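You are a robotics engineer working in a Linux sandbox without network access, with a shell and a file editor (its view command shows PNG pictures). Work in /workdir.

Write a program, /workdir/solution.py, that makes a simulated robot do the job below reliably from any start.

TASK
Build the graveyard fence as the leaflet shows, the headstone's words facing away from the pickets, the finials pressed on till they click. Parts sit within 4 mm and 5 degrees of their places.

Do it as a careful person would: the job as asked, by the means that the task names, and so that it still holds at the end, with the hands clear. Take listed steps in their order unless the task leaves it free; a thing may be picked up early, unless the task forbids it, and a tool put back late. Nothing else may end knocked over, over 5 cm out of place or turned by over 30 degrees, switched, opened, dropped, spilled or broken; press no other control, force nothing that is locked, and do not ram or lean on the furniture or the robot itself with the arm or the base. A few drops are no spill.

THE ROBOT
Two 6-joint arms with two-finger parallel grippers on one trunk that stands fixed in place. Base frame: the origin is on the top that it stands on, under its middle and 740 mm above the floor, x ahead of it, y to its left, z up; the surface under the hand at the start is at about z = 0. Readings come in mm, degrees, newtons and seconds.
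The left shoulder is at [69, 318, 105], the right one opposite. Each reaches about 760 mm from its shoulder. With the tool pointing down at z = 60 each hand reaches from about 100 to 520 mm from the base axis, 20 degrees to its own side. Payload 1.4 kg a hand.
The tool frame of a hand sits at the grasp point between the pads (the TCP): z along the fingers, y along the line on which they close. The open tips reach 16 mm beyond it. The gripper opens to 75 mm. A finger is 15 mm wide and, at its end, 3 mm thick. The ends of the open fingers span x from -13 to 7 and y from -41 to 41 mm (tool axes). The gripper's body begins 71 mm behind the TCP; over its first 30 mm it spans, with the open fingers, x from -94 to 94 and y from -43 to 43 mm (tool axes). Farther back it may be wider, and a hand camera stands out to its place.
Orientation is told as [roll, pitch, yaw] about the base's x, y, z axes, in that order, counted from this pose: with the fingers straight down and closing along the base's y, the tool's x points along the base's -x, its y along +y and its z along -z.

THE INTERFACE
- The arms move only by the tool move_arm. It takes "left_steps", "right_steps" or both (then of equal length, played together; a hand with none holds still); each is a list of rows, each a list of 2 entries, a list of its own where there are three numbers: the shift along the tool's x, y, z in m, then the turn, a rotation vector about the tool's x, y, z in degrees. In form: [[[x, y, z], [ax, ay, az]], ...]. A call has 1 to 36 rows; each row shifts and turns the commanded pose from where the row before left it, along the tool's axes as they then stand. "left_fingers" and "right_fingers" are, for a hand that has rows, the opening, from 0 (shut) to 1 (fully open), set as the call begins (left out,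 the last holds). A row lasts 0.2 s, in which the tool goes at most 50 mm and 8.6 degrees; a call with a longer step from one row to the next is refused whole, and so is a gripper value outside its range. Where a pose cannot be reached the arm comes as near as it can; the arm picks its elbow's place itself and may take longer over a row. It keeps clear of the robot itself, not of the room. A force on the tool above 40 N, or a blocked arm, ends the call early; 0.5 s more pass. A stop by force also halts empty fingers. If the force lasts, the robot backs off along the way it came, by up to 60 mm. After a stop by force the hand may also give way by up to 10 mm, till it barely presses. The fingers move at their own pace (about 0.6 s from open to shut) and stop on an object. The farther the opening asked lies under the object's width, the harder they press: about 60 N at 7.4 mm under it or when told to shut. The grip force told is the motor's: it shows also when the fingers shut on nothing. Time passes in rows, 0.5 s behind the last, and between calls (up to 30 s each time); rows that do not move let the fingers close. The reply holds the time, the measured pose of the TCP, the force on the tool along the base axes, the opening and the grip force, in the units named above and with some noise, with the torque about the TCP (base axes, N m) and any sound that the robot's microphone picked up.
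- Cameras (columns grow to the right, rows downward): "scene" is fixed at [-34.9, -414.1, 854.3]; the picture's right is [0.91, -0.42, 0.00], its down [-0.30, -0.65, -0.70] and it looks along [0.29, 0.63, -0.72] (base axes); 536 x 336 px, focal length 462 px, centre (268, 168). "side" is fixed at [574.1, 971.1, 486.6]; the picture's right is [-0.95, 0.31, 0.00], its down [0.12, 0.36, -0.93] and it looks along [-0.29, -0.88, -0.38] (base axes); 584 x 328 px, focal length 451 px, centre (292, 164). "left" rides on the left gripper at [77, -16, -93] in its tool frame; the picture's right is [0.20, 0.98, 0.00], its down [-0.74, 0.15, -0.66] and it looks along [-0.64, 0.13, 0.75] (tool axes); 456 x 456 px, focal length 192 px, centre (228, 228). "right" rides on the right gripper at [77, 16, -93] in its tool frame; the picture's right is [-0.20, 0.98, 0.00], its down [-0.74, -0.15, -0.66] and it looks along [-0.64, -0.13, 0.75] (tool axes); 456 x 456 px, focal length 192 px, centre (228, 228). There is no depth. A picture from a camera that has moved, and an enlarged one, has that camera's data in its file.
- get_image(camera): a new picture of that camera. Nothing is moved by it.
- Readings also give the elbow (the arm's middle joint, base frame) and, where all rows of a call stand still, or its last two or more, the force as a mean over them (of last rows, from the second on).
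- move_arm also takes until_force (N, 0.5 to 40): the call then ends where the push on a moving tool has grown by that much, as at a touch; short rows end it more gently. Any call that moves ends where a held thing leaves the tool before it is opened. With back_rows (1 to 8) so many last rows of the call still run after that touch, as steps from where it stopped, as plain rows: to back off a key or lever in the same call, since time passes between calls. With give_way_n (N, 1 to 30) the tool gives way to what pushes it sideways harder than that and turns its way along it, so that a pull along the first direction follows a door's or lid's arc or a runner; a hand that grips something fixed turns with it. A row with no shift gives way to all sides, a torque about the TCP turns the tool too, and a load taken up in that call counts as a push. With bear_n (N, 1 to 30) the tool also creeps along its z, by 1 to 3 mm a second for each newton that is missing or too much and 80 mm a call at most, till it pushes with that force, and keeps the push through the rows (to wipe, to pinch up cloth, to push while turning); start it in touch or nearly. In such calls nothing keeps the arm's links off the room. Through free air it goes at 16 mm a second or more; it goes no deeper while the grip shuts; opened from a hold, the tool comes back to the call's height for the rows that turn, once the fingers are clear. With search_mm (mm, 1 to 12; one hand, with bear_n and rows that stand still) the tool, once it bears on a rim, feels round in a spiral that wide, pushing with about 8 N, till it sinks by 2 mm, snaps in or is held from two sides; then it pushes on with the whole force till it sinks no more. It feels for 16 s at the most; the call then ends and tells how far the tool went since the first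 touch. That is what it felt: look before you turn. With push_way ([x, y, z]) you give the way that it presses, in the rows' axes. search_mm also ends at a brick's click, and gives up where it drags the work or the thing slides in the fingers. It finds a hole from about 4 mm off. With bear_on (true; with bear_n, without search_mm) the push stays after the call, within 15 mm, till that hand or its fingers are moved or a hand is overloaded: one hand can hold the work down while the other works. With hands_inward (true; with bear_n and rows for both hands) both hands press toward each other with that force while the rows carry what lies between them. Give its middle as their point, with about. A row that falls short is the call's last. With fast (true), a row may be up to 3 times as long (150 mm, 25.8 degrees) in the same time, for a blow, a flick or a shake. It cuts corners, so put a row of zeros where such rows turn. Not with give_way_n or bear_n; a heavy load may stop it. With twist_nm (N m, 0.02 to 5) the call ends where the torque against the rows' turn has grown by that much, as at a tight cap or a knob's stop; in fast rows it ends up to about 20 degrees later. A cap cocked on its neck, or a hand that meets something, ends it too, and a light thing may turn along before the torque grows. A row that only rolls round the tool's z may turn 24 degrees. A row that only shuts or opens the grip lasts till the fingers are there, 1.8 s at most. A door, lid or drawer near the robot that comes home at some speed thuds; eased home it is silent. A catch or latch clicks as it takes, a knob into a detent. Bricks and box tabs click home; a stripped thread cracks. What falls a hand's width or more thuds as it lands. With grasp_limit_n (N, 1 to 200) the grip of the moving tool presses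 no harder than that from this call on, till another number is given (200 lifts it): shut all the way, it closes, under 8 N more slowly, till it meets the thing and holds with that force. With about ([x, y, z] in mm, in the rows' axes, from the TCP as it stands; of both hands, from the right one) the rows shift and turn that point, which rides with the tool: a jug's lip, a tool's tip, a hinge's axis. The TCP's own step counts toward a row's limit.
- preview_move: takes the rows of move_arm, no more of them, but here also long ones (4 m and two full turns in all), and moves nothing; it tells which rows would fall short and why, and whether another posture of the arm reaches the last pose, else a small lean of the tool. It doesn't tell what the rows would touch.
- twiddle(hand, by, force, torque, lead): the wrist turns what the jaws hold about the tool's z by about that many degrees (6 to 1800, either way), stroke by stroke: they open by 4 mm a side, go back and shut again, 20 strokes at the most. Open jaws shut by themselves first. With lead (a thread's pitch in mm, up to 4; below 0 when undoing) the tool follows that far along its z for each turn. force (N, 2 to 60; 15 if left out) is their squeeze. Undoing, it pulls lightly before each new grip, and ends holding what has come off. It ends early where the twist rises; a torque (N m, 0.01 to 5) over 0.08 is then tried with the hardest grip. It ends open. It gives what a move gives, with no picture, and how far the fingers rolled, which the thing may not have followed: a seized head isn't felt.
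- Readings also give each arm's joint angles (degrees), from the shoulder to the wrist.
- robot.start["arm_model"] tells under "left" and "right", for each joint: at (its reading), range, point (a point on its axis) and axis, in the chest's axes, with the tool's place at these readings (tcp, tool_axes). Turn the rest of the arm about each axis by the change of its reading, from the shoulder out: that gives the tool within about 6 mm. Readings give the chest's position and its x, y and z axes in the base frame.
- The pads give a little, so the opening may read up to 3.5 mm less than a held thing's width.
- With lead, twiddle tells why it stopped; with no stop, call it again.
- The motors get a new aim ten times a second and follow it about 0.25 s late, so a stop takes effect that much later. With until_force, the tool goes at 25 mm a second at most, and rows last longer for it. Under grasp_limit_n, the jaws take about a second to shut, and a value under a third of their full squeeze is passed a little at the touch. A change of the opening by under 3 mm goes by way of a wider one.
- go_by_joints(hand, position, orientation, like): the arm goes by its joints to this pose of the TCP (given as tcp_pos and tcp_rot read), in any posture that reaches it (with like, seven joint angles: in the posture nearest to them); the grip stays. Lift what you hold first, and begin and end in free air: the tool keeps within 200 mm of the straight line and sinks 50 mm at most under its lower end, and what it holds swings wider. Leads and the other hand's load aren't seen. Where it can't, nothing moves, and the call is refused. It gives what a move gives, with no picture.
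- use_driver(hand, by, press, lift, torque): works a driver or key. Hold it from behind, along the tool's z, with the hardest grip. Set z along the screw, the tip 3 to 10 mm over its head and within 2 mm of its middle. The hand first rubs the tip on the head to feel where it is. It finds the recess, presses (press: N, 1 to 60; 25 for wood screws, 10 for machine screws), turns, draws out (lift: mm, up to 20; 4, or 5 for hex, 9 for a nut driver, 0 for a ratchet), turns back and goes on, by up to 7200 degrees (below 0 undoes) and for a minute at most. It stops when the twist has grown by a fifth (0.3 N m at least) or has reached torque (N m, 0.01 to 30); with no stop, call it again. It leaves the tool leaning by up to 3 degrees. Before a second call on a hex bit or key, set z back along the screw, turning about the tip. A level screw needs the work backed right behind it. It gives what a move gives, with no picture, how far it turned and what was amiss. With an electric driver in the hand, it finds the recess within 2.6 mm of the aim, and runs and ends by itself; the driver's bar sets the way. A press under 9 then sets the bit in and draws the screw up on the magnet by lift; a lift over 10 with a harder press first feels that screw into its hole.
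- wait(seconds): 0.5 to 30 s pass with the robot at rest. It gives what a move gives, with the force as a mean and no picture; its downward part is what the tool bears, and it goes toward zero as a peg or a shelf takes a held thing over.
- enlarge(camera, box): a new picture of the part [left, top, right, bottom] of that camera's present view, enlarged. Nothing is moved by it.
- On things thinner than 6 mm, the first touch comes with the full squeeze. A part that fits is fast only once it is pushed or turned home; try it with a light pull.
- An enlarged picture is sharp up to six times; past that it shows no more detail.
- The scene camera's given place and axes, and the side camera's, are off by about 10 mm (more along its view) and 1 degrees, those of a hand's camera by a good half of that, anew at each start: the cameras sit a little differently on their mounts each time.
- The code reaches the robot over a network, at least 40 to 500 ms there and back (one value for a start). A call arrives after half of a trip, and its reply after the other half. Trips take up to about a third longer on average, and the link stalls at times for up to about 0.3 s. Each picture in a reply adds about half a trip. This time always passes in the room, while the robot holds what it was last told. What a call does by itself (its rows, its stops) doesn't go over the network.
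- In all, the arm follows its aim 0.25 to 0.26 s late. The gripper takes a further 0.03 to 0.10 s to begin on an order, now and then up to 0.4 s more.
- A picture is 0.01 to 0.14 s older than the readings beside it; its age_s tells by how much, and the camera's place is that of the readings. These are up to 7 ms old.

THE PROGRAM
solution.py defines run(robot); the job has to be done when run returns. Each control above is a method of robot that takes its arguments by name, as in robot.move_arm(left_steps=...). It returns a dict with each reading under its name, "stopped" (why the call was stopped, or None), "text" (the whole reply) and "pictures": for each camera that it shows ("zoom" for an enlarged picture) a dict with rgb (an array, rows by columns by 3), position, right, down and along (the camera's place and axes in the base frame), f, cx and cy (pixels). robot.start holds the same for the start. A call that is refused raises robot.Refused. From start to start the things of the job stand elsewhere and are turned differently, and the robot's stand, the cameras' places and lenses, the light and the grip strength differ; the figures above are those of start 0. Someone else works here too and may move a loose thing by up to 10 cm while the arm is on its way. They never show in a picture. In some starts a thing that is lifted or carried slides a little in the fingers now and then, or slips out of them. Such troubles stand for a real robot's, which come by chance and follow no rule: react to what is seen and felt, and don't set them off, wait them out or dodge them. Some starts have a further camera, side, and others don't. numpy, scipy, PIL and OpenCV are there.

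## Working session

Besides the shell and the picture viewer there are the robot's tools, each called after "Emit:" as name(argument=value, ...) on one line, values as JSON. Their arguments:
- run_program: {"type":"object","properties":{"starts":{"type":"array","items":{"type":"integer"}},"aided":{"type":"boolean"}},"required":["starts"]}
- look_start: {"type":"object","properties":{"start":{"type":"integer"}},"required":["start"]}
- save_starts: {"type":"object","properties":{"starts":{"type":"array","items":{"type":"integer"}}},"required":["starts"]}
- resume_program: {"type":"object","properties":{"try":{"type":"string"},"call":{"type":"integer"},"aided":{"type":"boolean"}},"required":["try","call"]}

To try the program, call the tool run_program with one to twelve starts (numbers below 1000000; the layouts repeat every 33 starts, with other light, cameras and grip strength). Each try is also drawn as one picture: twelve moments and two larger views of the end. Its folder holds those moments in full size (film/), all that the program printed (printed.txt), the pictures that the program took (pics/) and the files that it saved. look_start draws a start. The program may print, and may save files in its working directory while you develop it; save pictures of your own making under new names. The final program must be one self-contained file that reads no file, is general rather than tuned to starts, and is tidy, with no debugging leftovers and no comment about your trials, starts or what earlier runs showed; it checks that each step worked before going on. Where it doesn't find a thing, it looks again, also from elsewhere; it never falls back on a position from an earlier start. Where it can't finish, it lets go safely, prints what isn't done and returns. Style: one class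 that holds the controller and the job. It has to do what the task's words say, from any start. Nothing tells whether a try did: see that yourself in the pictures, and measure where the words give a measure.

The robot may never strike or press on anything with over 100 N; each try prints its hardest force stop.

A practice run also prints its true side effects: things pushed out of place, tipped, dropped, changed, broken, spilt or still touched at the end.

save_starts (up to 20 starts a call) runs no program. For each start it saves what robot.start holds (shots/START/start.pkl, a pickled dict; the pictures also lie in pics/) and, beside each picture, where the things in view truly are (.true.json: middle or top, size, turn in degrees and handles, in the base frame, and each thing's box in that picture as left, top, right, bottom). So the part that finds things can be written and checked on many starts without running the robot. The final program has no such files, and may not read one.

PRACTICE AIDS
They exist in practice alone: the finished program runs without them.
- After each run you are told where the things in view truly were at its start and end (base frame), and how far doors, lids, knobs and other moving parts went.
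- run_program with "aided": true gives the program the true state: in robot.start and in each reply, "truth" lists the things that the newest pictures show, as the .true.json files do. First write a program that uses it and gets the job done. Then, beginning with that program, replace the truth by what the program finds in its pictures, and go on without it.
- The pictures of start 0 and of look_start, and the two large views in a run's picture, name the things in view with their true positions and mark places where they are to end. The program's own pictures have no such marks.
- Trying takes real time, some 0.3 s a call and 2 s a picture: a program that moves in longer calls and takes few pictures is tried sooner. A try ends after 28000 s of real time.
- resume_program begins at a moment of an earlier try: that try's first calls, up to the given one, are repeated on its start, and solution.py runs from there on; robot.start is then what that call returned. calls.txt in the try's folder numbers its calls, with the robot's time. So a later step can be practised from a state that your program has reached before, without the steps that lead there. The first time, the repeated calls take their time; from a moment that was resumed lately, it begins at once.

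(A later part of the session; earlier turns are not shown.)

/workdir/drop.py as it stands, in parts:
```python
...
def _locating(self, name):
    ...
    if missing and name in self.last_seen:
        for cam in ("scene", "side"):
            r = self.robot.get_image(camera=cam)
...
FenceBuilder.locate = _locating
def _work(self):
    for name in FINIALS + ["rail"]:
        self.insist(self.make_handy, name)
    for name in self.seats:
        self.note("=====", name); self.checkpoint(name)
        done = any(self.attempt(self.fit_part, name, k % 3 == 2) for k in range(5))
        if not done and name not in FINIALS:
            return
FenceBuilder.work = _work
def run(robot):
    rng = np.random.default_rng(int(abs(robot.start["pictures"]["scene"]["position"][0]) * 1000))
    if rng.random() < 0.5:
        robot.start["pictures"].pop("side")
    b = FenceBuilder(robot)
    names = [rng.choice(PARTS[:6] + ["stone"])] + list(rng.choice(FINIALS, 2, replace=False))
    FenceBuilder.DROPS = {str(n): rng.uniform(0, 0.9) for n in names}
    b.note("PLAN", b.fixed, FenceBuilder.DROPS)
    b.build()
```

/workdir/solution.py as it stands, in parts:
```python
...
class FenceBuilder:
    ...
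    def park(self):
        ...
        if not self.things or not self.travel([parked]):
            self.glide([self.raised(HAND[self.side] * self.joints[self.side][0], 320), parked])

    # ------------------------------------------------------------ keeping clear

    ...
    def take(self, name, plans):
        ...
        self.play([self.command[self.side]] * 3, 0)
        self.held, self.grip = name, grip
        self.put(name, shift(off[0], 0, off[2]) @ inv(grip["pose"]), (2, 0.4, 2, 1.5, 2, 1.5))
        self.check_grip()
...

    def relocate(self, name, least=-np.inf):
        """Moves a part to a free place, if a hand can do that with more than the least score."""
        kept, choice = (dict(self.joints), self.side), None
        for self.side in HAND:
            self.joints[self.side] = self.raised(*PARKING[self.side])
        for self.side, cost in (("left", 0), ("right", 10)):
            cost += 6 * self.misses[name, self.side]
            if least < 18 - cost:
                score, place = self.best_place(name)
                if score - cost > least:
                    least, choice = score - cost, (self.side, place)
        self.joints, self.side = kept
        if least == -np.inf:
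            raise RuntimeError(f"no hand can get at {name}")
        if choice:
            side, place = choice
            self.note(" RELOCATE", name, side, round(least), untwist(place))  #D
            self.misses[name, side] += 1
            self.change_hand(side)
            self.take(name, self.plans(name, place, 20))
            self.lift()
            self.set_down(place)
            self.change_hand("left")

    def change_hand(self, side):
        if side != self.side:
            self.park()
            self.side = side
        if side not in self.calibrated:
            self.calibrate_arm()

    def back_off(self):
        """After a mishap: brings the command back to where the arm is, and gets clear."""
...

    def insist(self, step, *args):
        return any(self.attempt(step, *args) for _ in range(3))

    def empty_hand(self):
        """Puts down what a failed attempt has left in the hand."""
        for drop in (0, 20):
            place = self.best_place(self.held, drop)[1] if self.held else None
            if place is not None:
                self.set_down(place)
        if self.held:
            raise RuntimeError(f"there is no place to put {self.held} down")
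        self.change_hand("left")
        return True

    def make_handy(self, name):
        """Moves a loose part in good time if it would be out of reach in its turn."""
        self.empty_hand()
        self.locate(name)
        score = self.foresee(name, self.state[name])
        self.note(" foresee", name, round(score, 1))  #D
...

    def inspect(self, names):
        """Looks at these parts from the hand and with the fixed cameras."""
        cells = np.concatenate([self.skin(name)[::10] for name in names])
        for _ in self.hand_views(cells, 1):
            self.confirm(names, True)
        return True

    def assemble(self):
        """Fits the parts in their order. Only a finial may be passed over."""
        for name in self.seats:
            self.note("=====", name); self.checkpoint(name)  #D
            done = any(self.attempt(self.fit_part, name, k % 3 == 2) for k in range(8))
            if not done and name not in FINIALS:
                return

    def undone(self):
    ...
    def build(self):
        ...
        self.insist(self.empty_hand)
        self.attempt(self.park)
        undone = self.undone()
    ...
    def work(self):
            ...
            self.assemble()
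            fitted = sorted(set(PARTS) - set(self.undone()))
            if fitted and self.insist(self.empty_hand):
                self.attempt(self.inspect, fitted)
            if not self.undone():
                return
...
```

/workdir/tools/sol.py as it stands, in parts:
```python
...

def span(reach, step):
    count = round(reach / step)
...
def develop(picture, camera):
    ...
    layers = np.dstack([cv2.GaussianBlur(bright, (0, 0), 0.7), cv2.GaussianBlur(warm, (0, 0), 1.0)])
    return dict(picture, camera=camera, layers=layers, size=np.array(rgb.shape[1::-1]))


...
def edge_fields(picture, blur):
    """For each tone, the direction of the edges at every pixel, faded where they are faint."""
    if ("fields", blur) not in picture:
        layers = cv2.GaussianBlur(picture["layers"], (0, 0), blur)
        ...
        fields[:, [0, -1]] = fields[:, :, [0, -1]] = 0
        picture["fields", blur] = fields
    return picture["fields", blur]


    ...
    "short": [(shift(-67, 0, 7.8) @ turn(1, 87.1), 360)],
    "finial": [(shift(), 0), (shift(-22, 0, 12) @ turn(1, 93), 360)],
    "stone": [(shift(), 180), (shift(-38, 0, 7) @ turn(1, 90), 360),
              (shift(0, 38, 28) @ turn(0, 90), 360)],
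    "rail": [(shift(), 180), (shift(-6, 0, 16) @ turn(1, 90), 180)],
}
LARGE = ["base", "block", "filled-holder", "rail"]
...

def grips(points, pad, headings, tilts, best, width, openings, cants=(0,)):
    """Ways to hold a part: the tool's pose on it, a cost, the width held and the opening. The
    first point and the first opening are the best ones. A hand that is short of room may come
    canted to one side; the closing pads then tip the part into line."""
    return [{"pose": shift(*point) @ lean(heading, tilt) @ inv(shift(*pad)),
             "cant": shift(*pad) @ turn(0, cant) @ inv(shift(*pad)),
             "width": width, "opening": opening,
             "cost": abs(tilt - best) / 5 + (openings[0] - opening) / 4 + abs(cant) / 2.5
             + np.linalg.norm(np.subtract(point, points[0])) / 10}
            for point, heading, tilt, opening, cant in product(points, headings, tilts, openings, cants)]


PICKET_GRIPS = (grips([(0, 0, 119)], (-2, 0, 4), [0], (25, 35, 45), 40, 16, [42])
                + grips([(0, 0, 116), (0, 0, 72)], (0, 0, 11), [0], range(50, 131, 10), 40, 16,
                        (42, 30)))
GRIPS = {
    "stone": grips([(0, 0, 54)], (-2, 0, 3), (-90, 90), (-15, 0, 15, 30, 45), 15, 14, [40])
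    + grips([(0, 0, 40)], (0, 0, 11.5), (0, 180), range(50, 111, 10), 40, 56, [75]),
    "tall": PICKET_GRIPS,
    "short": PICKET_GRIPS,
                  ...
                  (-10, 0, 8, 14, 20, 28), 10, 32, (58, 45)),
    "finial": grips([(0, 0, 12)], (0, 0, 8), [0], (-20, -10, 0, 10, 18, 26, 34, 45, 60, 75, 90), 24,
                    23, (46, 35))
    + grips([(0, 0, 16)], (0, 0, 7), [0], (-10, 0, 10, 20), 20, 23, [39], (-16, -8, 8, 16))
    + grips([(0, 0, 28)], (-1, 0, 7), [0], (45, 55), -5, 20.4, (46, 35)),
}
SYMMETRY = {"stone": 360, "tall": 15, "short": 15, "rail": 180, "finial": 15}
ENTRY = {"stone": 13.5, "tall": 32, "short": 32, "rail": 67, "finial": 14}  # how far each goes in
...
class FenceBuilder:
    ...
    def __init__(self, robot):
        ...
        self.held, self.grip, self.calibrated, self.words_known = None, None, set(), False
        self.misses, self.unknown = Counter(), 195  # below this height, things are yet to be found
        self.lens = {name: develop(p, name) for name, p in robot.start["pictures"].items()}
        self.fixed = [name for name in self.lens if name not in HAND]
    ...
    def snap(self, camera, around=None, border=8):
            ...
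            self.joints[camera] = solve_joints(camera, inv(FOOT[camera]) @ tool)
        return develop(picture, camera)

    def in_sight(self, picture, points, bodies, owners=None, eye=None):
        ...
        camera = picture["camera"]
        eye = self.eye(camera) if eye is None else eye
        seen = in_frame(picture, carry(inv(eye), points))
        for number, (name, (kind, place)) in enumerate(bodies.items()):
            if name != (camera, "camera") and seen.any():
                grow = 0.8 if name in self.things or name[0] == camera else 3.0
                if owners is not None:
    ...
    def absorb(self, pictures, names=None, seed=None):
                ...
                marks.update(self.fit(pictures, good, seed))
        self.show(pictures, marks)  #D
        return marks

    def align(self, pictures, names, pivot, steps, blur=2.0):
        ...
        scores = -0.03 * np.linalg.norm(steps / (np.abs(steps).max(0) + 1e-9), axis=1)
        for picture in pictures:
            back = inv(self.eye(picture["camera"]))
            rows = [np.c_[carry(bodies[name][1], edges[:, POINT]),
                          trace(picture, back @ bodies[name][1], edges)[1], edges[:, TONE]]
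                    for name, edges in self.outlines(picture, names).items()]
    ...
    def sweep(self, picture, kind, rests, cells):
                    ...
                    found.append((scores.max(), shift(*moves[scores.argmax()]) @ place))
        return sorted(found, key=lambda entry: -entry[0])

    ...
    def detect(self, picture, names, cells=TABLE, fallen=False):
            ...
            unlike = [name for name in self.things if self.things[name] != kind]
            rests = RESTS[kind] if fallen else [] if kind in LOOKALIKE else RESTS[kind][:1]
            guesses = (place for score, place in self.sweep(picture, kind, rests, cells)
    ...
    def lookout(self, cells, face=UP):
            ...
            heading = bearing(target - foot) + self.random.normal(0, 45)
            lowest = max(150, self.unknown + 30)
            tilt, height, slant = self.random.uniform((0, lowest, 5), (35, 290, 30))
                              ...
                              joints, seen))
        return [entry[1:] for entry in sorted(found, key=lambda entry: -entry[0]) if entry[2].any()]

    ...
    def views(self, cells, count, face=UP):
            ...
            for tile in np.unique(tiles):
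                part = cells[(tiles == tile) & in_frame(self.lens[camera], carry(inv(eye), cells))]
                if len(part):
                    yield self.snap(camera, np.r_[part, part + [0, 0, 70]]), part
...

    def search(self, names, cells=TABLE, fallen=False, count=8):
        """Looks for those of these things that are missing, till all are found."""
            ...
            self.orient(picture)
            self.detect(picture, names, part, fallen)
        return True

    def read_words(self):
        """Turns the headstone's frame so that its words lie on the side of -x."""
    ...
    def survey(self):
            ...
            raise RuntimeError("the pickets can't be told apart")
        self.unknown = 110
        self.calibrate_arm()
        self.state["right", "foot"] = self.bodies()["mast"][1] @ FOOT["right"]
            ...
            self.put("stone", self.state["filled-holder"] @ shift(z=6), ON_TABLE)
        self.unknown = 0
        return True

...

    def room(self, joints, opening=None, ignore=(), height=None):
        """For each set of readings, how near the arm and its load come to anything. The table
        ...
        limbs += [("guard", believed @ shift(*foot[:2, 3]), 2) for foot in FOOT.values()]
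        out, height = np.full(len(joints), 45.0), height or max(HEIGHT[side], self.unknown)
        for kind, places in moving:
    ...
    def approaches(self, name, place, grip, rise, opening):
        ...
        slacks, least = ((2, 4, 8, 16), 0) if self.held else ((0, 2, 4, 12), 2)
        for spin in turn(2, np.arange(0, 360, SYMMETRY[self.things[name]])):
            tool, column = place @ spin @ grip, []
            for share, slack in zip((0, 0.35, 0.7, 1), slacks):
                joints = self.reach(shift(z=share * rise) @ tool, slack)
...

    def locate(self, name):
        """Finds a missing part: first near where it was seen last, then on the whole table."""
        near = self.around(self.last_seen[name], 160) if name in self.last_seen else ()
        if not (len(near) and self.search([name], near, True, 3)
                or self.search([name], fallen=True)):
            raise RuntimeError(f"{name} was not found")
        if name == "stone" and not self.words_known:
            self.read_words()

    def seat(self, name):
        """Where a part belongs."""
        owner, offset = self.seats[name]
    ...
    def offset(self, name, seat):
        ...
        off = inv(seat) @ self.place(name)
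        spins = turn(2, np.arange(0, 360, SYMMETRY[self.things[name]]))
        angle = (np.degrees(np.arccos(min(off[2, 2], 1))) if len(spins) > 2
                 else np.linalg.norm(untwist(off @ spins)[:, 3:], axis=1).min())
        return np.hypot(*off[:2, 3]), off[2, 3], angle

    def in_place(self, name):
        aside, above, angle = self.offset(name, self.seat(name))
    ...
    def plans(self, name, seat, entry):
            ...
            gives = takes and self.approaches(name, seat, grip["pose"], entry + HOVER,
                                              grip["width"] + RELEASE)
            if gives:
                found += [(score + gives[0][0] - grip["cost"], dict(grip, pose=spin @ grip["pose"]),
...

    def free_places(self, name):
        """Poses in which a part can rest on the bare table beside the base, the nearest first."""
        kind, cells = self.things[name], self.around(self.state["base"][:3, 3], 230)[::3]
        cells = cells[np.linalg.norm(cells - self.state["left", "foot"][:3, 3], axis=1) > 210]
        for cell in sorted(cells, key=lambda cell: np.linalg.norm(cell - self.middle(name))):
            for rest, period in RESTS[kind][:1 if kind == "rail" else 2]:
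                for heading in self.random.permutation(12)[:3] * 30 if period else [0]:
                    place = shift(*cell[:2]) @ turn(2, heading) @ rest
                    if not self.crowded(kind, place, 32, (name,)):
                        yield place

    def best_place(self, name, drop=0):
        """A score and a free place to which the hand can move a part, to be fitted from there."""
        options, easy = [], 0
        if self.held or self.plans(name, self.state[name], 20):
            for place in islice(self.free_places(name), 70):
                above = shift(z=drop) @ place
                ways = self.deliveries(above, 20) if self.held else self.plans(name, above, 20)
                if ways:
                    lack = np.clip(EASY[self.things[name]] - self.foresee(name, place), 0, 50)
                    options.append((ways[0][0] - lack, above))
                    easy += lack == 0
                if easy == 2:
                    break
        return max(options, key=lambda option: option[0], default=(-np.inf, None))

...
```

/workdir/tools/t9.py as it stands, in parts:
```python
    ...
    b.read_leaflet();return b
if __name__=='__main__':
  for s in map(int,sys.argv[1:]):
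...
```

```bash
cd /workdir && cp -r src src_bak1 && cat > /tmp/e.py <<'EOF'
from ed import *
# ---- grips
rep('''    return [{"pose": shift(*point) @ lean(heading, tilt) @ inv(shift(*pad)),
             "cant": shift(*pad) @ turn(0, cant) @ inv(shift(*pad)),
             "width": width, "opening": opening,
             "cost": abs(tilt - best) / 5 + (openings[0] - opening) / 4 + abs(cant) / 2.5
             + np.linalg.norm(np.subtract(point, points[0])) / 10}
            for point, heading, tilt, opening, cant in product(points, headings, tilts, openings, cants)]
''','''    choices = product(points, headings, tilts, openings, cants)
    return [{"pose": shift(*point) @ lean(heading, tilt) @ inv(shift(*pad)),
             "cant": shift(*pad) @ turn(0, cant) @ inv(shift(*pad)),
             "width": width, "opening": opening,
             "cost": cost + abs(tilt - best) / 5 + (openings[0] - opening) / 4 + abs(cant) / 2.5
             + np.linalg.norm(np.subtract(point, points[0])) / 10}
            for point, heading, tilt, opening, cant in choices]


def pinches(heights, pad, headings, width, openings, cost, cants=(0,)):
    """Grips with the fingertips for a part that lies on its side, with the hand either way round."""
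    return [grip for best in (90, -90)
            for grip in grips([(0, 0, z) for z in heights], (0, 0, pad), headings,
                              best + span(42, 14), best, width, openings, cants, cost)]
''')
rep("width, openings, cants=(0,)):\n    \"\"\"Ways","width, openings, cants=(0,), cost=0):\n    \"\"\"Ways")
rep('''                + grips([(0, 0, 116), (0, 0, 72)], (0, 0, 11), [0], range(50, 131, 10), 40, 16,
                        (42, 30)))
''','''                + pinches((72, 116, 45, 20), 11, [0], 16, (42, 28), 3))
''')
rep('''    + grips([(0, 0, 40)], (0, 0, 11.5), (0, 180), range(50, 111, 10), 40, 56, [75]),
''','''    + pinches((40, 22), 11.5, (0, 180), 56, [75], 4)
    + pinches([40], 14, (0, 180), 56, [70], 9, (0, -8, 8)),
''')
rep('''    "finial": grips([(0, 0, 12)], (0, 0, 8), [0], (-20, -10, 0, 10, 18, 26, 34, 45, 60, 75, 90), 24,
                    23, (46, 35))
''','''    "finial": grips([(0, 0, 12)], (0, 0, 8), [0], (-20, -10, 0, 10, 18, 26, 34, 45), 24, 23, (46, 35))
''')
rep('''-5, 20.4, (46, 35)),
''','''-5, 20.4, (46, 35))
    + pinches([10], 8, [0], 23, [46], 7) + pinches([10], 11.5, [0], 23, [35], 11),
''')
rep('''    "finial": [(shift(), 0), (shift(-22, 0, 12) @ turn(1, 93), 360)],
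    "stone": [(shift(), 180), (shift(-38, 0, 7) @ turn(1, 90), 360),
              (shift(0, 38, 28) @ turn(0, 90), 360)],
    "rail": [(shift(), 180), (shift(-6, 0, 16) @ turn(1, 90), 180)],
''','''    "finial": [(shift(), 0), (shift(-22, 0, 13.5) @ turn(1, 97), 360)],
    "stone": [(shift(), 180), (shift(-38, 0, 7) @ turn(1, 90), 360)],
    "rail": [(shift(), 180)],
''')
rep('''        for spin in turn(2, np.arange(0, 360, SYMMETRY[self.things[name]])):
            tool, column = place @ spin @ grip, []
''','''        spins = turn(2, np.arange(0, 360, SYMMETRY[self.things[name]]))
        tools, tips = place @ spins @ grip, lattice([0], (-opening / 2, opening / 2), [15.5])
        usable = (tools[:, 2, 2] < 0.1) & (carry(tools, tips)[..., 2].min(1) > 0)
        for spin, tool in zip(spins[usable], tools[usable]):
            column = []
''')
method('plans','''
    def plans(self, name, seat, entry, takes=None):
        """The ways to take a part that also let it be set down at a seat, best first. Each has
        a score, a grip and the readings on the way down to the part. takes keeps the ways down
        from one call to the next."""
        found, takes = [], {} if takes is None else takes
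        for number, grip in enumerate(sorted(GRIPS[self.things[name]], key=lambda g: g["cost"])):
            if found and grip["cost"] > 23 - max(plan[0] for plan in found):
                break
            if number not in takes:
                takes[number] = self.approaches(name, self.state[name], grip["pose"] @ grip["cant"],
                                                RISE, grip["opening"])[:4]
            gives = takes[number] and self.approaches(name, seat, grip["pose"], entry + HOVER,
                                                      min(grip["width"] + RELEASE, 75))
            if gives:
                found += [(score + gives[0][0] - grip["cost"], dict(grip, pose=spin @ grip["pose"]),
                           column) for score, spin, column in takes[number]]
        return sorted(found, key=lambda plan: -plan[0])
''')
rep("min(grip[\"width\"] + RELEASE, 75))\n            if gives","grip[\"width\"] + RELEASE)\n            if gives")
rep('''        options, easy = [], 0
        if self.held or self.plans(name, self.state[name], 20):
''','''        options, takes, easy = [], {}, 0
        if self.held or self.plans(name, shift(z=60) @ self.state[name], 0, takes) or any(takes.values()):
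''')
rep("self.plans(name, above, 20)","self.plans(name, above, 20, takes)")
rep('''        if self.held or self.plans(name, shift(z=60) @ self.state[name], 0, takes) or any(takes.values()):
            for place in islice(self.free_places(name), 70):
                above = shift(z=drop) @ place
                ways = self.deliveries(above, 20) if self.held else self.plans(name, above, 20, takes)
                if ways:
                    lack = np.clip(EASY[self.things[name]] - self.foresee(name, place), 0, 50)
                    options.append((ways[0][0] - lack, above))
                    easy += lack == 0
                if easy == 2:
                    break
''','''        for place in islice(self.free_places(name), 70):
            above = shift(z=drop) @ place
            ways = self.deliveries(above, 20) if self.held else self.plans(name, above, 20, takes)
            if ways:
                lack = np.clip(EASY[self.things[name]] - self.foresee(name, place), 0, 50)
                options.append((ways[0][0] - lack, above))
                easy += lack == 0
            if easy == 2 or not (self.held or any(takes.values())):
                break
''')
rep('RESTS[kind][:1 if kind == "rail" else 2]','RESTS[kind]')
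# ---- floor
rep('''        self.misses, self.unknown = Counter(), 195  # below this height, things are yet to be found
''','''        self.misses = Counter()
''')
rep("        self.unknown = 110\n","");rep("        self.unknown = 0\n","")
rep("max(150, self.unknown + 30)","max(150, self.floor() + 30)")
rep("height or max(HEIGHT[side], self.unknown)","height or self.floor()")
rep('''    def room(self,''','''    def floor(self):
        """How high the arm must keep to pass over loose things, also over those yet to be found."""
        if any(name not in self.things for name in PICKETS):
            return 195
        return HEIGHT[self.side] if "stone" in self.things else 110

    def room(self,''')
EOF
tools/py /tmp/e.py && ./build.sh && cat > tools/t11.py <<'EOF'
"""offline: fallen parts, chain of relocations"""
from t9 import *
def fall(b,name,rng):
    kind=b.things[name]; rest=RESTS[kind][-1][0]
    while True:
        s=rng.uniform(); p=(1-s)*b.middle(name)[:2]+s*b.seat(name)[:2,3]+rng.normal(0,45,2)
        h=rng.uniform(0,360); P=shift(*p)@turn(2,h)@rest
        if b.crowded(kind,P,0.5,(name,)): continue
        if kind!='stone':
            d=turn(2,h)[:2,1]*rng.choice([-1,1])
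            for _ in range(int(rng.uniform(0,40))):
                Q=shift(*(2*d))@P
                if b.crowded(kind,Q,0.5,(name,)): break
                P=Q
            P=P@turn(2,rng.uniform(0,15))
        if P[0,3]>0: return P
def solve(b,name):
    out=''
    for step in range(4):
        b.side='left'; pl=b.plans(name,b.seat(name),ENTRY[b.things[name]])
        if pl: return out+f' fit{pl[0][0]:.0f}/t{np.degrees(np.arccos(-pl[0][1]["pose"][2,2])):.0f}',True
        best=(-np.inf,None,None)
        for b.side,cost in (('left',0),('right',10)):
            if best[0]<18-cost:
                sc,P=b.best_place(name)
                if sc-cost>best[0]: best=(sc-cost,P,b.side)
        if best[1] is None: return out+' STUCK',False
        out+=f' {best[2][0]}{best[0]:.0f}{"U" if best[1][2,2]>.9 else "L"}'; b.state[name]=best[1]
    return out+' LOOP',False
if __name__=='__main__':
    rng=np.random.default_rng(int(sys.argv[3]) if len(sys.argv)>3 else 0); ok=0
    for i in range(int(sys.argv[2])):
        s=int(rng.integers(33)); b=world(s)
        if not all(n in b.things for n in PARTS): continue
        name=str(rng.choice([n for n in PARTS if n.split()[0] in sys.argv[1]]))
        for o in list(b.seats)[:list(b.seats).index(name)]: b.state[o]=b.seat(o)
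        for b.side in HAND: b.joints[b.side]=b.raised(*PARKING[b.side])
        b.state[name]=fall(b,name,rng); m=b.middle(name); h=bearing(b.state[name][:3,2]); t0=time.time()
        o,g=solve(b,name); print(s,name,m[:2].round().astype(int),int(h),o,f'{time.time()-t0:.0f}s',flush=True)
EOF
(timeout 550 tools/py t11.py finial 16 > /tmp/f.txt &  timeout 280 tools/py t11.py stone 10 > /tmp/s.txt; timeout 270 tools/py t11.py tall,short 10 > /tmp/p.txt; wait); cat /tmp/f.txt /tmp/s.txt /tmp/p.txt
```

```text
28 finial 2 [106  33] -49  fit6/t90 0s
17 finial 1 [411 154] 140  fit-9/t62 0s
23 finial 2 [102 200] 86  STUCK 2s
28 finial 2 [143 181] -151  fit0/t90 1s
29 finial 0 [311 146] 179  l-14L fit6/t76 13s
14 finial 2 [186 249] -71  STUCK 1s
14 finial 2 [157 202] -96  fit1/t62 1s
20 finial 1 [207 172] -148  STUCK 2s
2 finial 2 [308 145] -146  l-4L fit11/t90 15s
27 finial 0 [176 167] -61  fit-15/t76 0s
3 finial 0 [315 124] -42  r-47L fit-2/t90 3s
16 finial 2 [101 231] -119  STUCK 1s
31 finial 2 [125 180] -118  l-5L fit7/t76 24s
23 finial 3 [120 256] -154  STUCK 2s
24 finial 3 [354  25] -117  fit1/t90 1s
6 finial 3 [376 -28] 22  l-23L fit4/t62 30s
28 stone [ 270 -111] -49  l1L fit1/t62 7s
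21 stone [354  16] 140  l6L fit-2/t62 13s
10 stone [274 -57] 71  r-21L fit-3/t62 5s
29 stone [249  35] -6  l-37L l-35L l-35L l-35L LOOP 37s
1 stone [399  96] 139  l-36L l-36L l-9U fit14/t15 11s
18 stone [230 109] 173  l-32L l-12U fit11/t0 6s
27 stone [262  53] 146  l-41L l-34L l-34L l-34L LOOP 41s
26 stone [221 -42] -178  STUCK 1s
16 stone [330 133] 26  l-33L l-34L l-34L l-34L LOOP 19s
24 stone [259 -72] -53  l2L fit-1/t62 9s
28 short 0 [167 243] -160  l14L fit8/t76 6s
26 tall 1 [252 446] -147  fit7/t48 1s
11 short 0 [144 103] -117  l10L fit11/t90 4s
10 short 0 [256 -82] -67  l17L fit11/t90 3s
16 short 1 [267 531] -8  fit2/t62 1s
3 short 1 [185 294] 92  fit-10/t76 1s
25 short 1 [206 477] -10  fit10/t62 1s
29 tall 0 [374 373] 154  l16L fit8/t76 6s
12 short 0 [122 178] -170  fit-30/t62 2s
15 short 0 [260 316] 179  l4L fit11/t76 6s
```

```bash
cd /workdir && cat > /tmp/e.py <<'EOF'
from ed import *
method('free_places','''
    def free_places(self, name):
        """Poses in which a part can rest on the bare table beside the base, the nearest first.
        Lying down, it points away from the working arm."""
        kind, cells = self.things[name], self.around(self.state["base"][:3, 3], 230)[::3]
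        foot = self.state["left", "foot"][:3, 3]
        cells = cells[np.linalg.norm(cells - foot, axis=1) > 210]
        for cell in sorted(cells, key=lambda cell: np.linalg.norm(cell - self.middle(name))):
            for rest, period in RESTS[kind]:
                for heading in self.random.permutation(span(90, 30))[:3 if period else 1]:
                    place = shift(*cell[:2]) @ turn(2, bearing(cell - foot) + heading) @ rest
                    if not self.crowded(kind, place, 32, (name,)):
                        yield place
''')
rep('''    return dict(picture, camera=camera, layers=layers, size=np.array(rgb.shape[1::-1]))
''','''    return dict(picture, camera=camera, layers=layers, size=np.array(rgb.shape[1::-1]), fields={})
''')
rep('''    if ("fields", blur) not in picture:''','''    if blur not in picture["fields"]:''')
rep('''        picture["fields", blur] = fields
    return picture["fields", blur]
''','''        picture["fields"][blur] = fields * picture.get("mask", True)
    return picture["fields"][blur]
''')
method('sweep','''
    def likeness(self, picture, kind, place, moves, pitch):
        """How much a picture looks like a shape at a pose, for each of these shifts of it."""
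        eye = picture["eye"]
        view = inv(eye) @ place
        rows = facing(kind, inv(view)[:3, 3])
        rows = rows[self.random.permutation(len(rows))[:100]]
        rows = rows[~hidden(carry(place, rows[:, POINT]), eye[:3, 3], kind, place, -0.3)][:70]
        if len(rows) < 10:
            return np.zeros(len(moves))
        blur = float(np.clip(round(0.9 * pitch * picture["f"] / max(view[2, 3], 50)) / 2, 1, 4))
        points = (np.array(carry(view, rows[:, POINT]).T[:, None], np.float32, order="C")
                  + np.array((moves @ eye[:3, :3]).T[:, :, None], np.float32, order="C"))
        return agreement(picture, np.moveaxis(points, 0, -1), trace(picture, view, rows)[1],
                         rows[:, TONE], blur)

    def sweep(self, picture, kind, rests, cells):
        """The poses on the table, near these cells, where a picture looks most like a shape."""
        radius, found = np.linalg.norm(SHAPES[kind]["high"] - SHAPES[kind]["middle"]), []
        pitch = np.clip(radius / 22, 2.5, 10)
        size = np.clip(2 * radius, 50, picture["eye"][2, 3] / 4)
        moves = lattice(*[np.arange(-size / 2, size / 2, pitch)] * 2, [0])
        for x, y in np.unique((cells[:, :2] / size).round(), axis=0) * size:
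            for rest, period in rests:
                count = max(1, round(np.radians(period) * radius / (1.8 * pitch)))
                for heading in np.arange(count) * period / count:
                    place = shift(x, y) @ turn(2, heading) @ rest
                    if kind != "leaflet" or place[0, 0] > 0.8 and x > 400:
                        scores = self.likeness(picture, kind, place, moves, pitch)
                        found.append((scores.max(), shift(*moves[scores.argmax()]) @ place))
        return best_first(found)
''')
rep('''def span(reach, step):''','''def best_first(scored):
    return sorted(scored, key=lambda entry: -entry[0])


def span(reach, step):''')
rep("return [entry[1:] for entry in sorted(found, key=lambda entry: -entry[0]) if entry[2].any()]","return [(joints, seen) for _, joints, seen in best_first(found) if seen.any()]")
rep("return sorted(found, key=lambda entry: -entry[0])","return best_first(found)")
rep("return sorted(found, key=lambda plan: -plan[0])","return best_first(found)")
method('detect','''
    def admit(self, picture, name, place):
        """Enters a thing near this pose if a close-up bears it out, and tells whether it did."""
        kind, bar = name.split()[0], CLEAR
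        if kind in GRIPS:
            frame = np.r_[SHAPES[kind]["skin"], lattice(*[(-40, 40)] * 2, (0, 50))]
            picture = self.snap(picture["camera"], carry(place, frame))
        mark, place = self.rate(picture, name, place)
        if kind in LOOKALIKE and sum(LOOKALIKE[kind] == k for k in self.things.values()) < 2:
            bar = max(bar, self.rate(picture, LOOKALIKE[kind], place)[0] + 0.08)
        self.note("   close", *self.rated[-2:]); self.rated.clear()  #D
        if mark > bar:
            self.put(name, place, self.first_doubt(kind, place))
            self.fit([picture], [name])
            self.note("found", name, picture["camera"], round(mark, 2), self.middle(name), self.state[name][:3, 2] * 100)  #D
        return mark > bar

    def detect(self, picture, names, cells=TABLE):
        """Looks in one picture for missing things that stand as they are laid out."""
        cells = cells[in_frame(picture, carry(inv(picture["eye"]), cells), 0)]
        for kind in dict.fromkeys(name.split()[0] for name in names if name not in self.things):
            wanted = [n for n in names if n.split()[0] == kind and n not in self.things]
            unlike = [name for name in self.things if self.things[name] != kind]
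            rests = [] if kind in LOOKALIKE else RESTS[kind][:1]
            guesses = (place for score, place in self.sweep(picture, kind, rests, cells)
                       if score > 0.25 and place[0, 3] > -65 and not self.crowded(kind, place, -4))
            guesses = list(islice(guesses, 12)) + self.sockets(kind)
            rated, refuted = [self.rate(picture, wanted[0], place) for place in guesses], []
            self.note("   rated", kind, sorted([r[1:] for r in self.rated if r[1] > 0.35], key=lambda r: -r[0])[:4]); self.rated.clear()  #D
            for mark, place in best_first(rated):
                if (not wanted or mark < LIKELY or self.crowded(kind, place, -3, unlike)
                        or sum(np.linalg.norm(place[:3, 3] - at) < 12 for at in refuted) > 1):
                    continue
                if self.admit(picture, wanted[0], place):
                    wanted.pop(0)
                else:
                    refuted.append(place[:3, 3])
''')
rep('''    def search(self, names, cells=TABLE, fallen=False, count=8):''','''    def search(self, names, cells=TABLE, count=8):''')
rep("self.detect(picture, names, part, fallen)","self.detect(picture, names, part)")
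rep('''        return develop(picture, camera)
''','''        return dict(develop(picture, camera), eye=self.eye(camera))
''')
rep('''        self.show(pictures, marks)  #D
''','''        for picture in pictures:
            picture["eye"] = self.eye(picture["camera"])
        self.show(pictures, marks)  #D
''')
rep('''    def read_words(self):''','''    def unexplained(self, picture, kind):
        """A picture with the robot, and the known things that look like this kind, blanked out."""
        eye, (width, height) = picture["eye"], picture["size"]
        rows, columns = np.arange(1, height, 3), np.arange(1, width, 3)
        rays = (lattice(rows, columns)[:, ::-1] - [picture["cx"], picture["cy"]]) / picture["f"]
        far, mask = carry(eye, 2000 * np.c_[rays, np.ones(len(rays))]), np.ones(len(rays), np.uint8)
        for name, (other, place) in self.bodies().items():
            if (other in (kind, LOOKALIKE.get(kind)) or other in BLACK[2:]) and other != "shoulder":
                mask[hidden(far, eye[:3, 3], other, place, 3)] = 0
        mask = cv2.resize(mask.reshape(len(rows), -1), (width, height))
        return dict(picture, mask=mask > 0, fields={})

    def leads(self, picture, kind, cells):
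        """The few poses on the table at which a picture seems to show a part that may have fallen."""
        cells, out = cells[in_frame(picture, carry(inv(picture["eye"]), cells), 0)], []
        kit = self.landmarks() + [(side, "shoulder") for side in HAND]
        for score, place in self.sweep(picture, kind, RESTS[kind], cells)[:60]:
            middle = carry(place, SHAPES[kind]["middle"])
            if (score > 0.36 and len(out) < 3 and not self.crowded(kind, place, -12, kit)
                    and all(gap(middle[None, None], kind, other)[0] > 0 for other in out)):
                out.append(place)
                self.note("   lead", picture["camera"], round(float(score), 2), middle, place[:3, 2] * 100)  #D
        return out

    def triangulate(self, pictures, kind, lead, frame):
        """The pose that two pictures agree on, of those that look like the lead in the first.
        The frame has its z along the first line of sight, and the part's length in its yz plane."""
        moves, found = lattice([0], span(30, 2.5), span(25, 2.5)) @ frame[:3, :3].T, []
        for depth, angle in product((0, -50, -100, -150), span(120, 4)):
            place = frame @ shift(z=depth) @ turn(0, angle) @ inv(frame) @ lead
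            one, other = (self.likeness(picture, kind, place, moves, 2.5) for picture in pictures)
            lowest = carry(place, SHAPES[kind]["skin"])[:, 2].min() + moves[:, 2]
            scores = (np.minimum(one, other) + one + other) / 3 - (lowest < -3) - lowest / 2000
            found.append((scores.max(), shift(*moves[scores.argmax()]) @ place))
        for score, place in best_first(found)[:30]:
            if score > 0.3 and not self.crowded(kind, place, -4, [(s, "shoulder") for s in HAND]):
                self.note("   both", pictures[1]["camera"], round(float(score), 2), carry(place, SHAPES[kind]["middle"]), place[:3, 2] * 100)  #D
                upright = place[2, 2] > 0.98 and place[2, 3] < 5
                return shift(*place[:2, 3]) @ turn(2, bearing(place[:, 0])) if upright else place
        return None

    def track(self, name, cells=TABLE, count=8):
        """Looks for a part that may lie anyhow. One picture leaves open how far off and how steep
        it is; a second one from elsewhere settles that."""
        kind = name.split()[0]
        body = SHAPES[kind]
        for first, part in self.views(cells, count):
            self.orient(first)
            self.detect(first, [name], part[:0])
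            if name in self.things:
                return True
            first = self.unexplained(first, kind)
            for lead in self.leads(first, kind, part):
                middle = carry(lead, body["middle"])
                sight = unit(middle - first["eye"][:3, 3])
                face = unit(np.cross(lead[:3, np.argmax(body["high"] - body["low"])], sight))
                frame = pose(np.c_[face, np.cross(sight, face), sight], middle)
                points = np.concatenate([carry(lead, body["skin"][::5]) - k * sight
                                         for k in (0, 20, 50, 110)])
                for second, _ in self.views(points, 2, face):
                    self.orient(second)
                    place = self.triangulate([first, self.unexplained(second, kind)], kind, lead, frame)
                    if place is not None and self.admit(second, name, place):
                        return True
        return False

    def read_words(self):''')
rep('''                part = cells[(tiles == tile) & in_frame(self.lens[camera], carry(inv(eye), cells))]
''','''                part = cells[(tiles == tile) & shown]
''')
rep('''            eye = self.eye(camera)
            for tile in np.unique(tiles):
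''','''            eye = self.eye(camera)
            shown = (in_frame(self.lens[camera], carry(inv(eye), cells))
                     & (np.abs(unit(cells - eye[:3, 3]) @ face) > 0.2))
            for tile in np.unique(tiles):
''')
method('locate','''
    def locate(self, name):
        """Finds a missing part: first near where it was seen last, then on the whole table."""
        if name not in self.things:
            self.park()
            near = self.around(self.last_seen[name], 180) if name in self.last_seen else ()
            if not (len(near) and self.track(name, near, 3) or self.track(name)):
                raise RuntimeError(f"{name} was not found")
        if name == "stone" and not self.words_known:
            self.read_words()
''')
EOF
tools/py /tmp/e.py && ./build.sh; ls runs/017_start103/pics | head -5; ls runs/017_start103/pics | wc -l; cat runs/017_start103/pics/$(ls runs/017_start103/pics | grep json | grep -v true | sed -n 50p)
```

```text
000_left.json
000_left.png
000_right.json
000_right.png
000_scene.json
372
{"position": [139.3, 228.9, 206.2], "right": [0.378, 0.9165, -0.1308], "down": [0.2143, 0.0508, 0.9755], "along": [0.9007, -0.3968, -0.1772], "f": 192.0, "cx": 228.0, "cy": 228.0, "age_s": 0.086}
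```

```bash
cd /workdir && cat > /tmp/e.py <<'EOF'
from ed import *
rep('''            if (other in (kind, LOOKALIKE.get(kind)) or other in BLACK[2:]) and other != "shoulder":
''','''            own = name not in self.things and other != "shoulder"
            if (own or other in (kind, LOOKALIKE.get(kind))) and name != (picture["camera"], "camera"):
''')
method('relocate','''
    def relocate(self, name, least=-np.inf):
        """Moves a part to a free place, if a hand can do that with more than the least score."""
        kept, choice = (dict(self.joints), self.side), None
        for self.side in HAND:
            self.joints[self.side] = self.raised(*PARKING[self.side])
        for self.side, cost in (("left", 0), ("right", 10)):
            cost += 6 * self.misses[name, self.side]
            if least < 18 - cost:
                score, place = self.best_place(name)
                if score - cost > least:
                    least, choice = score - cost, (self.side, place)
        self.joints, self.side = kept
        if choice:
            side, place = choice
            self.note(" RELOCATE", name, side, round(least), untwist(place))  #D
            self.misses[name, side] += 1
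            self.change_hand(side)
            self.take(name, self.plans(name, place, 20))
            self.lift()
            self.set_down(place)
            self.change_hand("left")
        return choice is not None

    def dislodge(self, name):
        """Moves a part that can't be fitted from where it lies, or else a loose one in its way."""
        self.inspect([name])
        beside = [other for other in self.undone() if other in self.things and other != name
                  and gap(self.skin(name)[None], *self.bodies()[other])[0] < 30]
        if not any(self.relocate(part) for part in [name] + beside):
            raise RuntimeError(f"no hand can get at {name}")
''')
method('attempt','')
method('insist','''
    def insist(self, step, *args):
        """Repeats a step till it tells that it is done, or the same mishap has come three times."""
        mishaps = Counter()
        for _ in range(12):
            try:
                if step(*args):
                    return True
            except (RuntimeError, self.robot.Refused) as mishap:
                self.note("MISHAP", mishap, self.width[self.side], self.tool()[:3, 3])  #D
                self.back_off()
                self.checkpoint("")  #D
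                mishaps[str(mishap)] += 1
                if mishaps[str(mishap)] == 1:
                    print(f"Setback: {mishap}")
                if mishaps[str(mishap)] == 3:
                    break
        return False
''')
method('fit_part','''
    def fit_part(self, name):
        """One try at putting a part in its place. Tells whether it is there. A part that is still
        in the hand after two tries is put down and taken anew."""
        if self.held != name or self.side != "left" or self.grip["tries"] >= 2:
            self.empty_hand()
            self.locate(name)
            if self.in_place(name):
                return True
            plans = self.plans(name, self.seat(name), ENTRY[self.things[name]])
            if not plans and not self.started(name):
                self.dislodge(name)
                return False
            self.take(name, plans)
            if not self.started(name):
                self.lift()
        self.grip["tries"] += 1
        if not self.started(name):
            self.enter(name)
        self.push_home(name)
        return self.in_place(name)
''')
rep("self.held, self.grip = name, grip\n","self.held, self.grip = name, dict(grip, tries=0)\n")
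rep('''            done = any(self.attempt(self.fit_part, name, k % 3 == 2) for k in range(8))
            if not done and name not in FINIALS:
''','''            if not self.insist(self.fit_part, name) and name not in FINIALS:
''')
rep("self.attempt(self.park)","self.insist(self.park)")
rep('''320), parked])
''','''320), parked])
        return True
''')
method('inspect','''
    def inspect(self, names):
        """Looks at these parts from the hand and with the fixed cameras."""
        cells = np.concatenate([self.skin(name)[::10] for name in names])
        for _ in self.hand_views(cells, 1):
            self.confirm(names, True)

    def review(self):
        """Checks that the parts that were fitted are still there."""
        self.empty_hand()
        fitted = sorted(set(PARTS) - set(self.undone()))
        if fitted:
            self.inspect(fitted)
        return True
''')
rep('''            fitted = sorted(set(PARTS) - set(self.undone()))
            if fitted and self.insist(self.empty_hand):
                self.attempt(self.inspect, fitted)
''','''            self.insist(self.review)
''')
EOF
tools/py /tmp/e.py && python3 - <<'EOF'
s=open('/workdir/drop.py').read()
a=s.index('def _work'); 
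s=s[:a]+'''def _work(self):
    for name in FINIALS + ["rail"]:
        self.insist(self.make_handy, name)
    bad = set()
    for name in self.seats:
        self.note("=====", name); self.checkpoint(name)
        if self.seats[name][0] in bad or name == "rail" and bad & set(PICKETS): continue
        if not self.insist(self.fit_part, name): bad.add(name)
FenceBuilder.work = _work
def print(*a): pass
def run(robot):
    rng = np.random.default_rng(int(abs(robot.start["pictures"]["scene"]["position"][0]) * 1000))
    if rng.random() < 0.35:
        robot.start["pictures"].pop("side")
    b = FenceBuilder(robot)
    names = ["stone"] + list(rng.choice(PARTS[1:6], 2, replace=False)) + list(rng.choice(FINIALS, 2, replace=False))
    FenceBuilder.DROPS = {str(n): rng.uniform(0, 1) ** 2 for n in names}
    b.note("PLAN", b.fixed)
    b.build()
'''
s=s.replace('for cam in ("scene", "side"):','self.park()\n        for cam in ("scene", "side"):')
open('/workdir/drop.py','w').write(s)
EOF
cd /workdir && ./build.sh drop.py && grep -n "attempt" solution.py; cat > /tmp/t.py <<'EOF'
# offline test of leads/triangulate on the saved scene+side pictures after the drops
from ck import *
import sys
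for s,ck,n,name in [('100',55,56,'finial 2'),('100',409,410,'finial 1'),('103',139,140,'tall 0'),('100',307,308,'rail')]:
    b=load('017_start'+s,ck); print('##',s,name, b.state['base'][:2,3]); kind=name.split()[0]; body=SHAPES[kind]; P=[]
    for k,cam in enumerate(('scene','side')):
        p=develop(dict(b.lens[cam],rgb=cv2.imread(f'../runs/017_start{s}/drop_{n+k:04d}.jpg')[...,::-1]),cam); p['eye']=b.eye(cam); t0=time.time(); P.append(b.unexplained(p,kind))
    t1=time.time(); L=b.leads(P[0],kind,b.around(b.last_seen[name],180)); t2=time.time()
    for lead in L:
        middle = carry(lead, body["middle"]); sight = unit(middle - P[0]["eye"][:3, 3])
        face = unit(np.cross(lead[:3, np.argmax(body["high"] - body["low"])], sight))
        b.triangulate(P,kind,lead,pose(np.c_[face, np.cross(sight, face), sight], middle))
    print(t1-t0,t2-t1,time.time()-t2)
EOF
tools/py /tmp/t.py; (timeout 200 tools/py t11.py stone 10 > /tmp/s.txt; cat /tmp/s.txt)
```

```text
1688:        """Puts down what a failed attempt has left in the hand."""
## 100 finial 2 [243.1 219.4]
   lead scene 0.5 [103.3  -9.5  10.6] [-30.7  94.4 -12.2]
   lead scene 0.5 [196.4 103.8  24. ] [  0.   0. 100.]
   lead scene 0.48 [205.2 112.6  10.6] [ 70.2  70.2 -12.2]
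   both side 0.43 [105.3 -10.5   7.9] [-27.   94.6 -18.1]
   both side 0.35 [182.6  85.2  50.2] [ 57.6  78.1 -24.2]
   both side 0.35 [188.9  89.8  45.9] [ 56.5  64.8 -51.1]
0.04052472114562988 0.9526634216308594 0.9948153495788574
## 100 finial 1 [243.1 219.4]
   lead scene 0.56 [277.5 237.9  10.6] [ 58.3  80.3 -12.2]
   lead scene 0.55 [244.5 288.2  10.6] [ 30.7  94.4 -12.2]
   lead scene 0.53 [255.5 109.6  10.6] [ 88.4  45.1 -12.2]
   both side 0.36 [201.6 131.7 108.9] [55.3 75.2 35.8]
   both side 0.42 [189.1 191.2  99.7] [ 36.9  36.2 -85.6]
   both side 0.35 [237.2  89.9  36.7] [ 88.4  45.1 -12.2]
0.03985452651977539 1.263869047164917 1.0271739959716797
## 103 tall 0 [270.5 219.6]
   lead scene 0.69 [471.1 371.1  12. ] [  2.  -99.9   5.1]
   lead scene 0.65 [168.1 275.8  12. ] [-99.8   4.1   5.1]
   lead scene 0.62 [482.6 145.1  12. ] [  2.  -99.9   5.1]
   both side 0.61 [440.1 302.   66.5] [  9.5 -99.3  -6.7]
   both side 0.61 [149.4 194.9 105.5] [-71.  -43.1  55.7]
   both side 0.6 [427.4  64.2 105.7] [-16.4 -92.7  33.6]
0.04440951347351074 0.8481309413909912 1.1407668590545654
## 100 rail [243.1 219.4]
   lead scene 0.71 [385.9 363.9   6. ] [  0.   0. 100.]
   lead scene 0.4 [402.5 363.9   6. ] [  0.   0. 100.]
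   lead scene 0.37 [347.4 424.5   6. ] [  0.   0. 100.]
   both side 0.42 [380.2 352.5  14.3] [ -0.  -0. 100.]
   both side 0.31 [402.1 324.8   6.4] [ -0.   0. 100.]
   both side 0.32 [301.7 321.4  86.6] [ 83.4 -13.7  53.4]
0.0310056209564209 0.28241825103759766 0.7469885349273682
28 stone [ 270 -111] -49  l1L fit1/t62 12s
21 stone [354  16] 140  l5L fit-3/t62 12s
10 stone [274 -57] 71  r-51L fit-34/t48 4s
29 stone [249  35] -6  l-37L l-33L r-16U fit14/t15 43s
1 stone [399  96] 139  l-37L l-18U fit15/t15 9s
18 stone [230 109] 173  l-33L r-32U fit11/t0 8s
27 stone [262  53] 146  l-42L l-35L l-34L l-34L LOOP 58s
26 stone [221 -42] -178  STUCK 1s
16 stone [330 133] 26  l-33L l-33L l-34L l-33L LOOP 31s
24 stone [259 -72] -53  l7L fit-1/t62 9s
```

```bash
cd /workdir && cat > /tmp/t.py <<'EOF'
from t9 import *
b=world(27); b.things={'stone':'stone',**{n:b.things[n] for n in PICKETS}}
for z,tilt in ((40,48),(50,56)):
  g=grips([(0,0,z)],(0,0,11.5),[180],[tilt],90,56,[75])[0]; g0=grips([(0,0,z)],(0,0,11.5),[0],[tilt],90,56,[75])[0]
  print(z,tilt)
  for r in (220,280,340,400):
    at=shift(60,300)@turn(2,-50)@shift(r); row=[]
    for h in range(-180,180,30):
        a=b.approaches('stone',at@turn(2,h)@RESTS['stone'][1][0],g0['pose'],RISE,75); row.append(f'{h}:{a[0][0]:.0f}' if a else '')
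    a=b.approaches('stone',at,g0['pose'],42,72)
    print(r,' '.join(x for x in row if x),'| stand',a and round(a[0][0]))
EOF
tools/py /tmp/t.py
```

```text
40 48
220  | stand []
280  | stand 13
340  | stand 12
400  | stand 12
50 56
220 -90:1 -60:0 -30:-1 30:-0 60:2 90:3 120:4 | stand []
280 -120:2 -90:1 -60:-1 60:0 90:3 120:3 | stand 12
340 -120:1 -90:0 90:2 120:2 | stand 13
400 -120:-1 -90:-1 90:1 120:1 | stand 13
```

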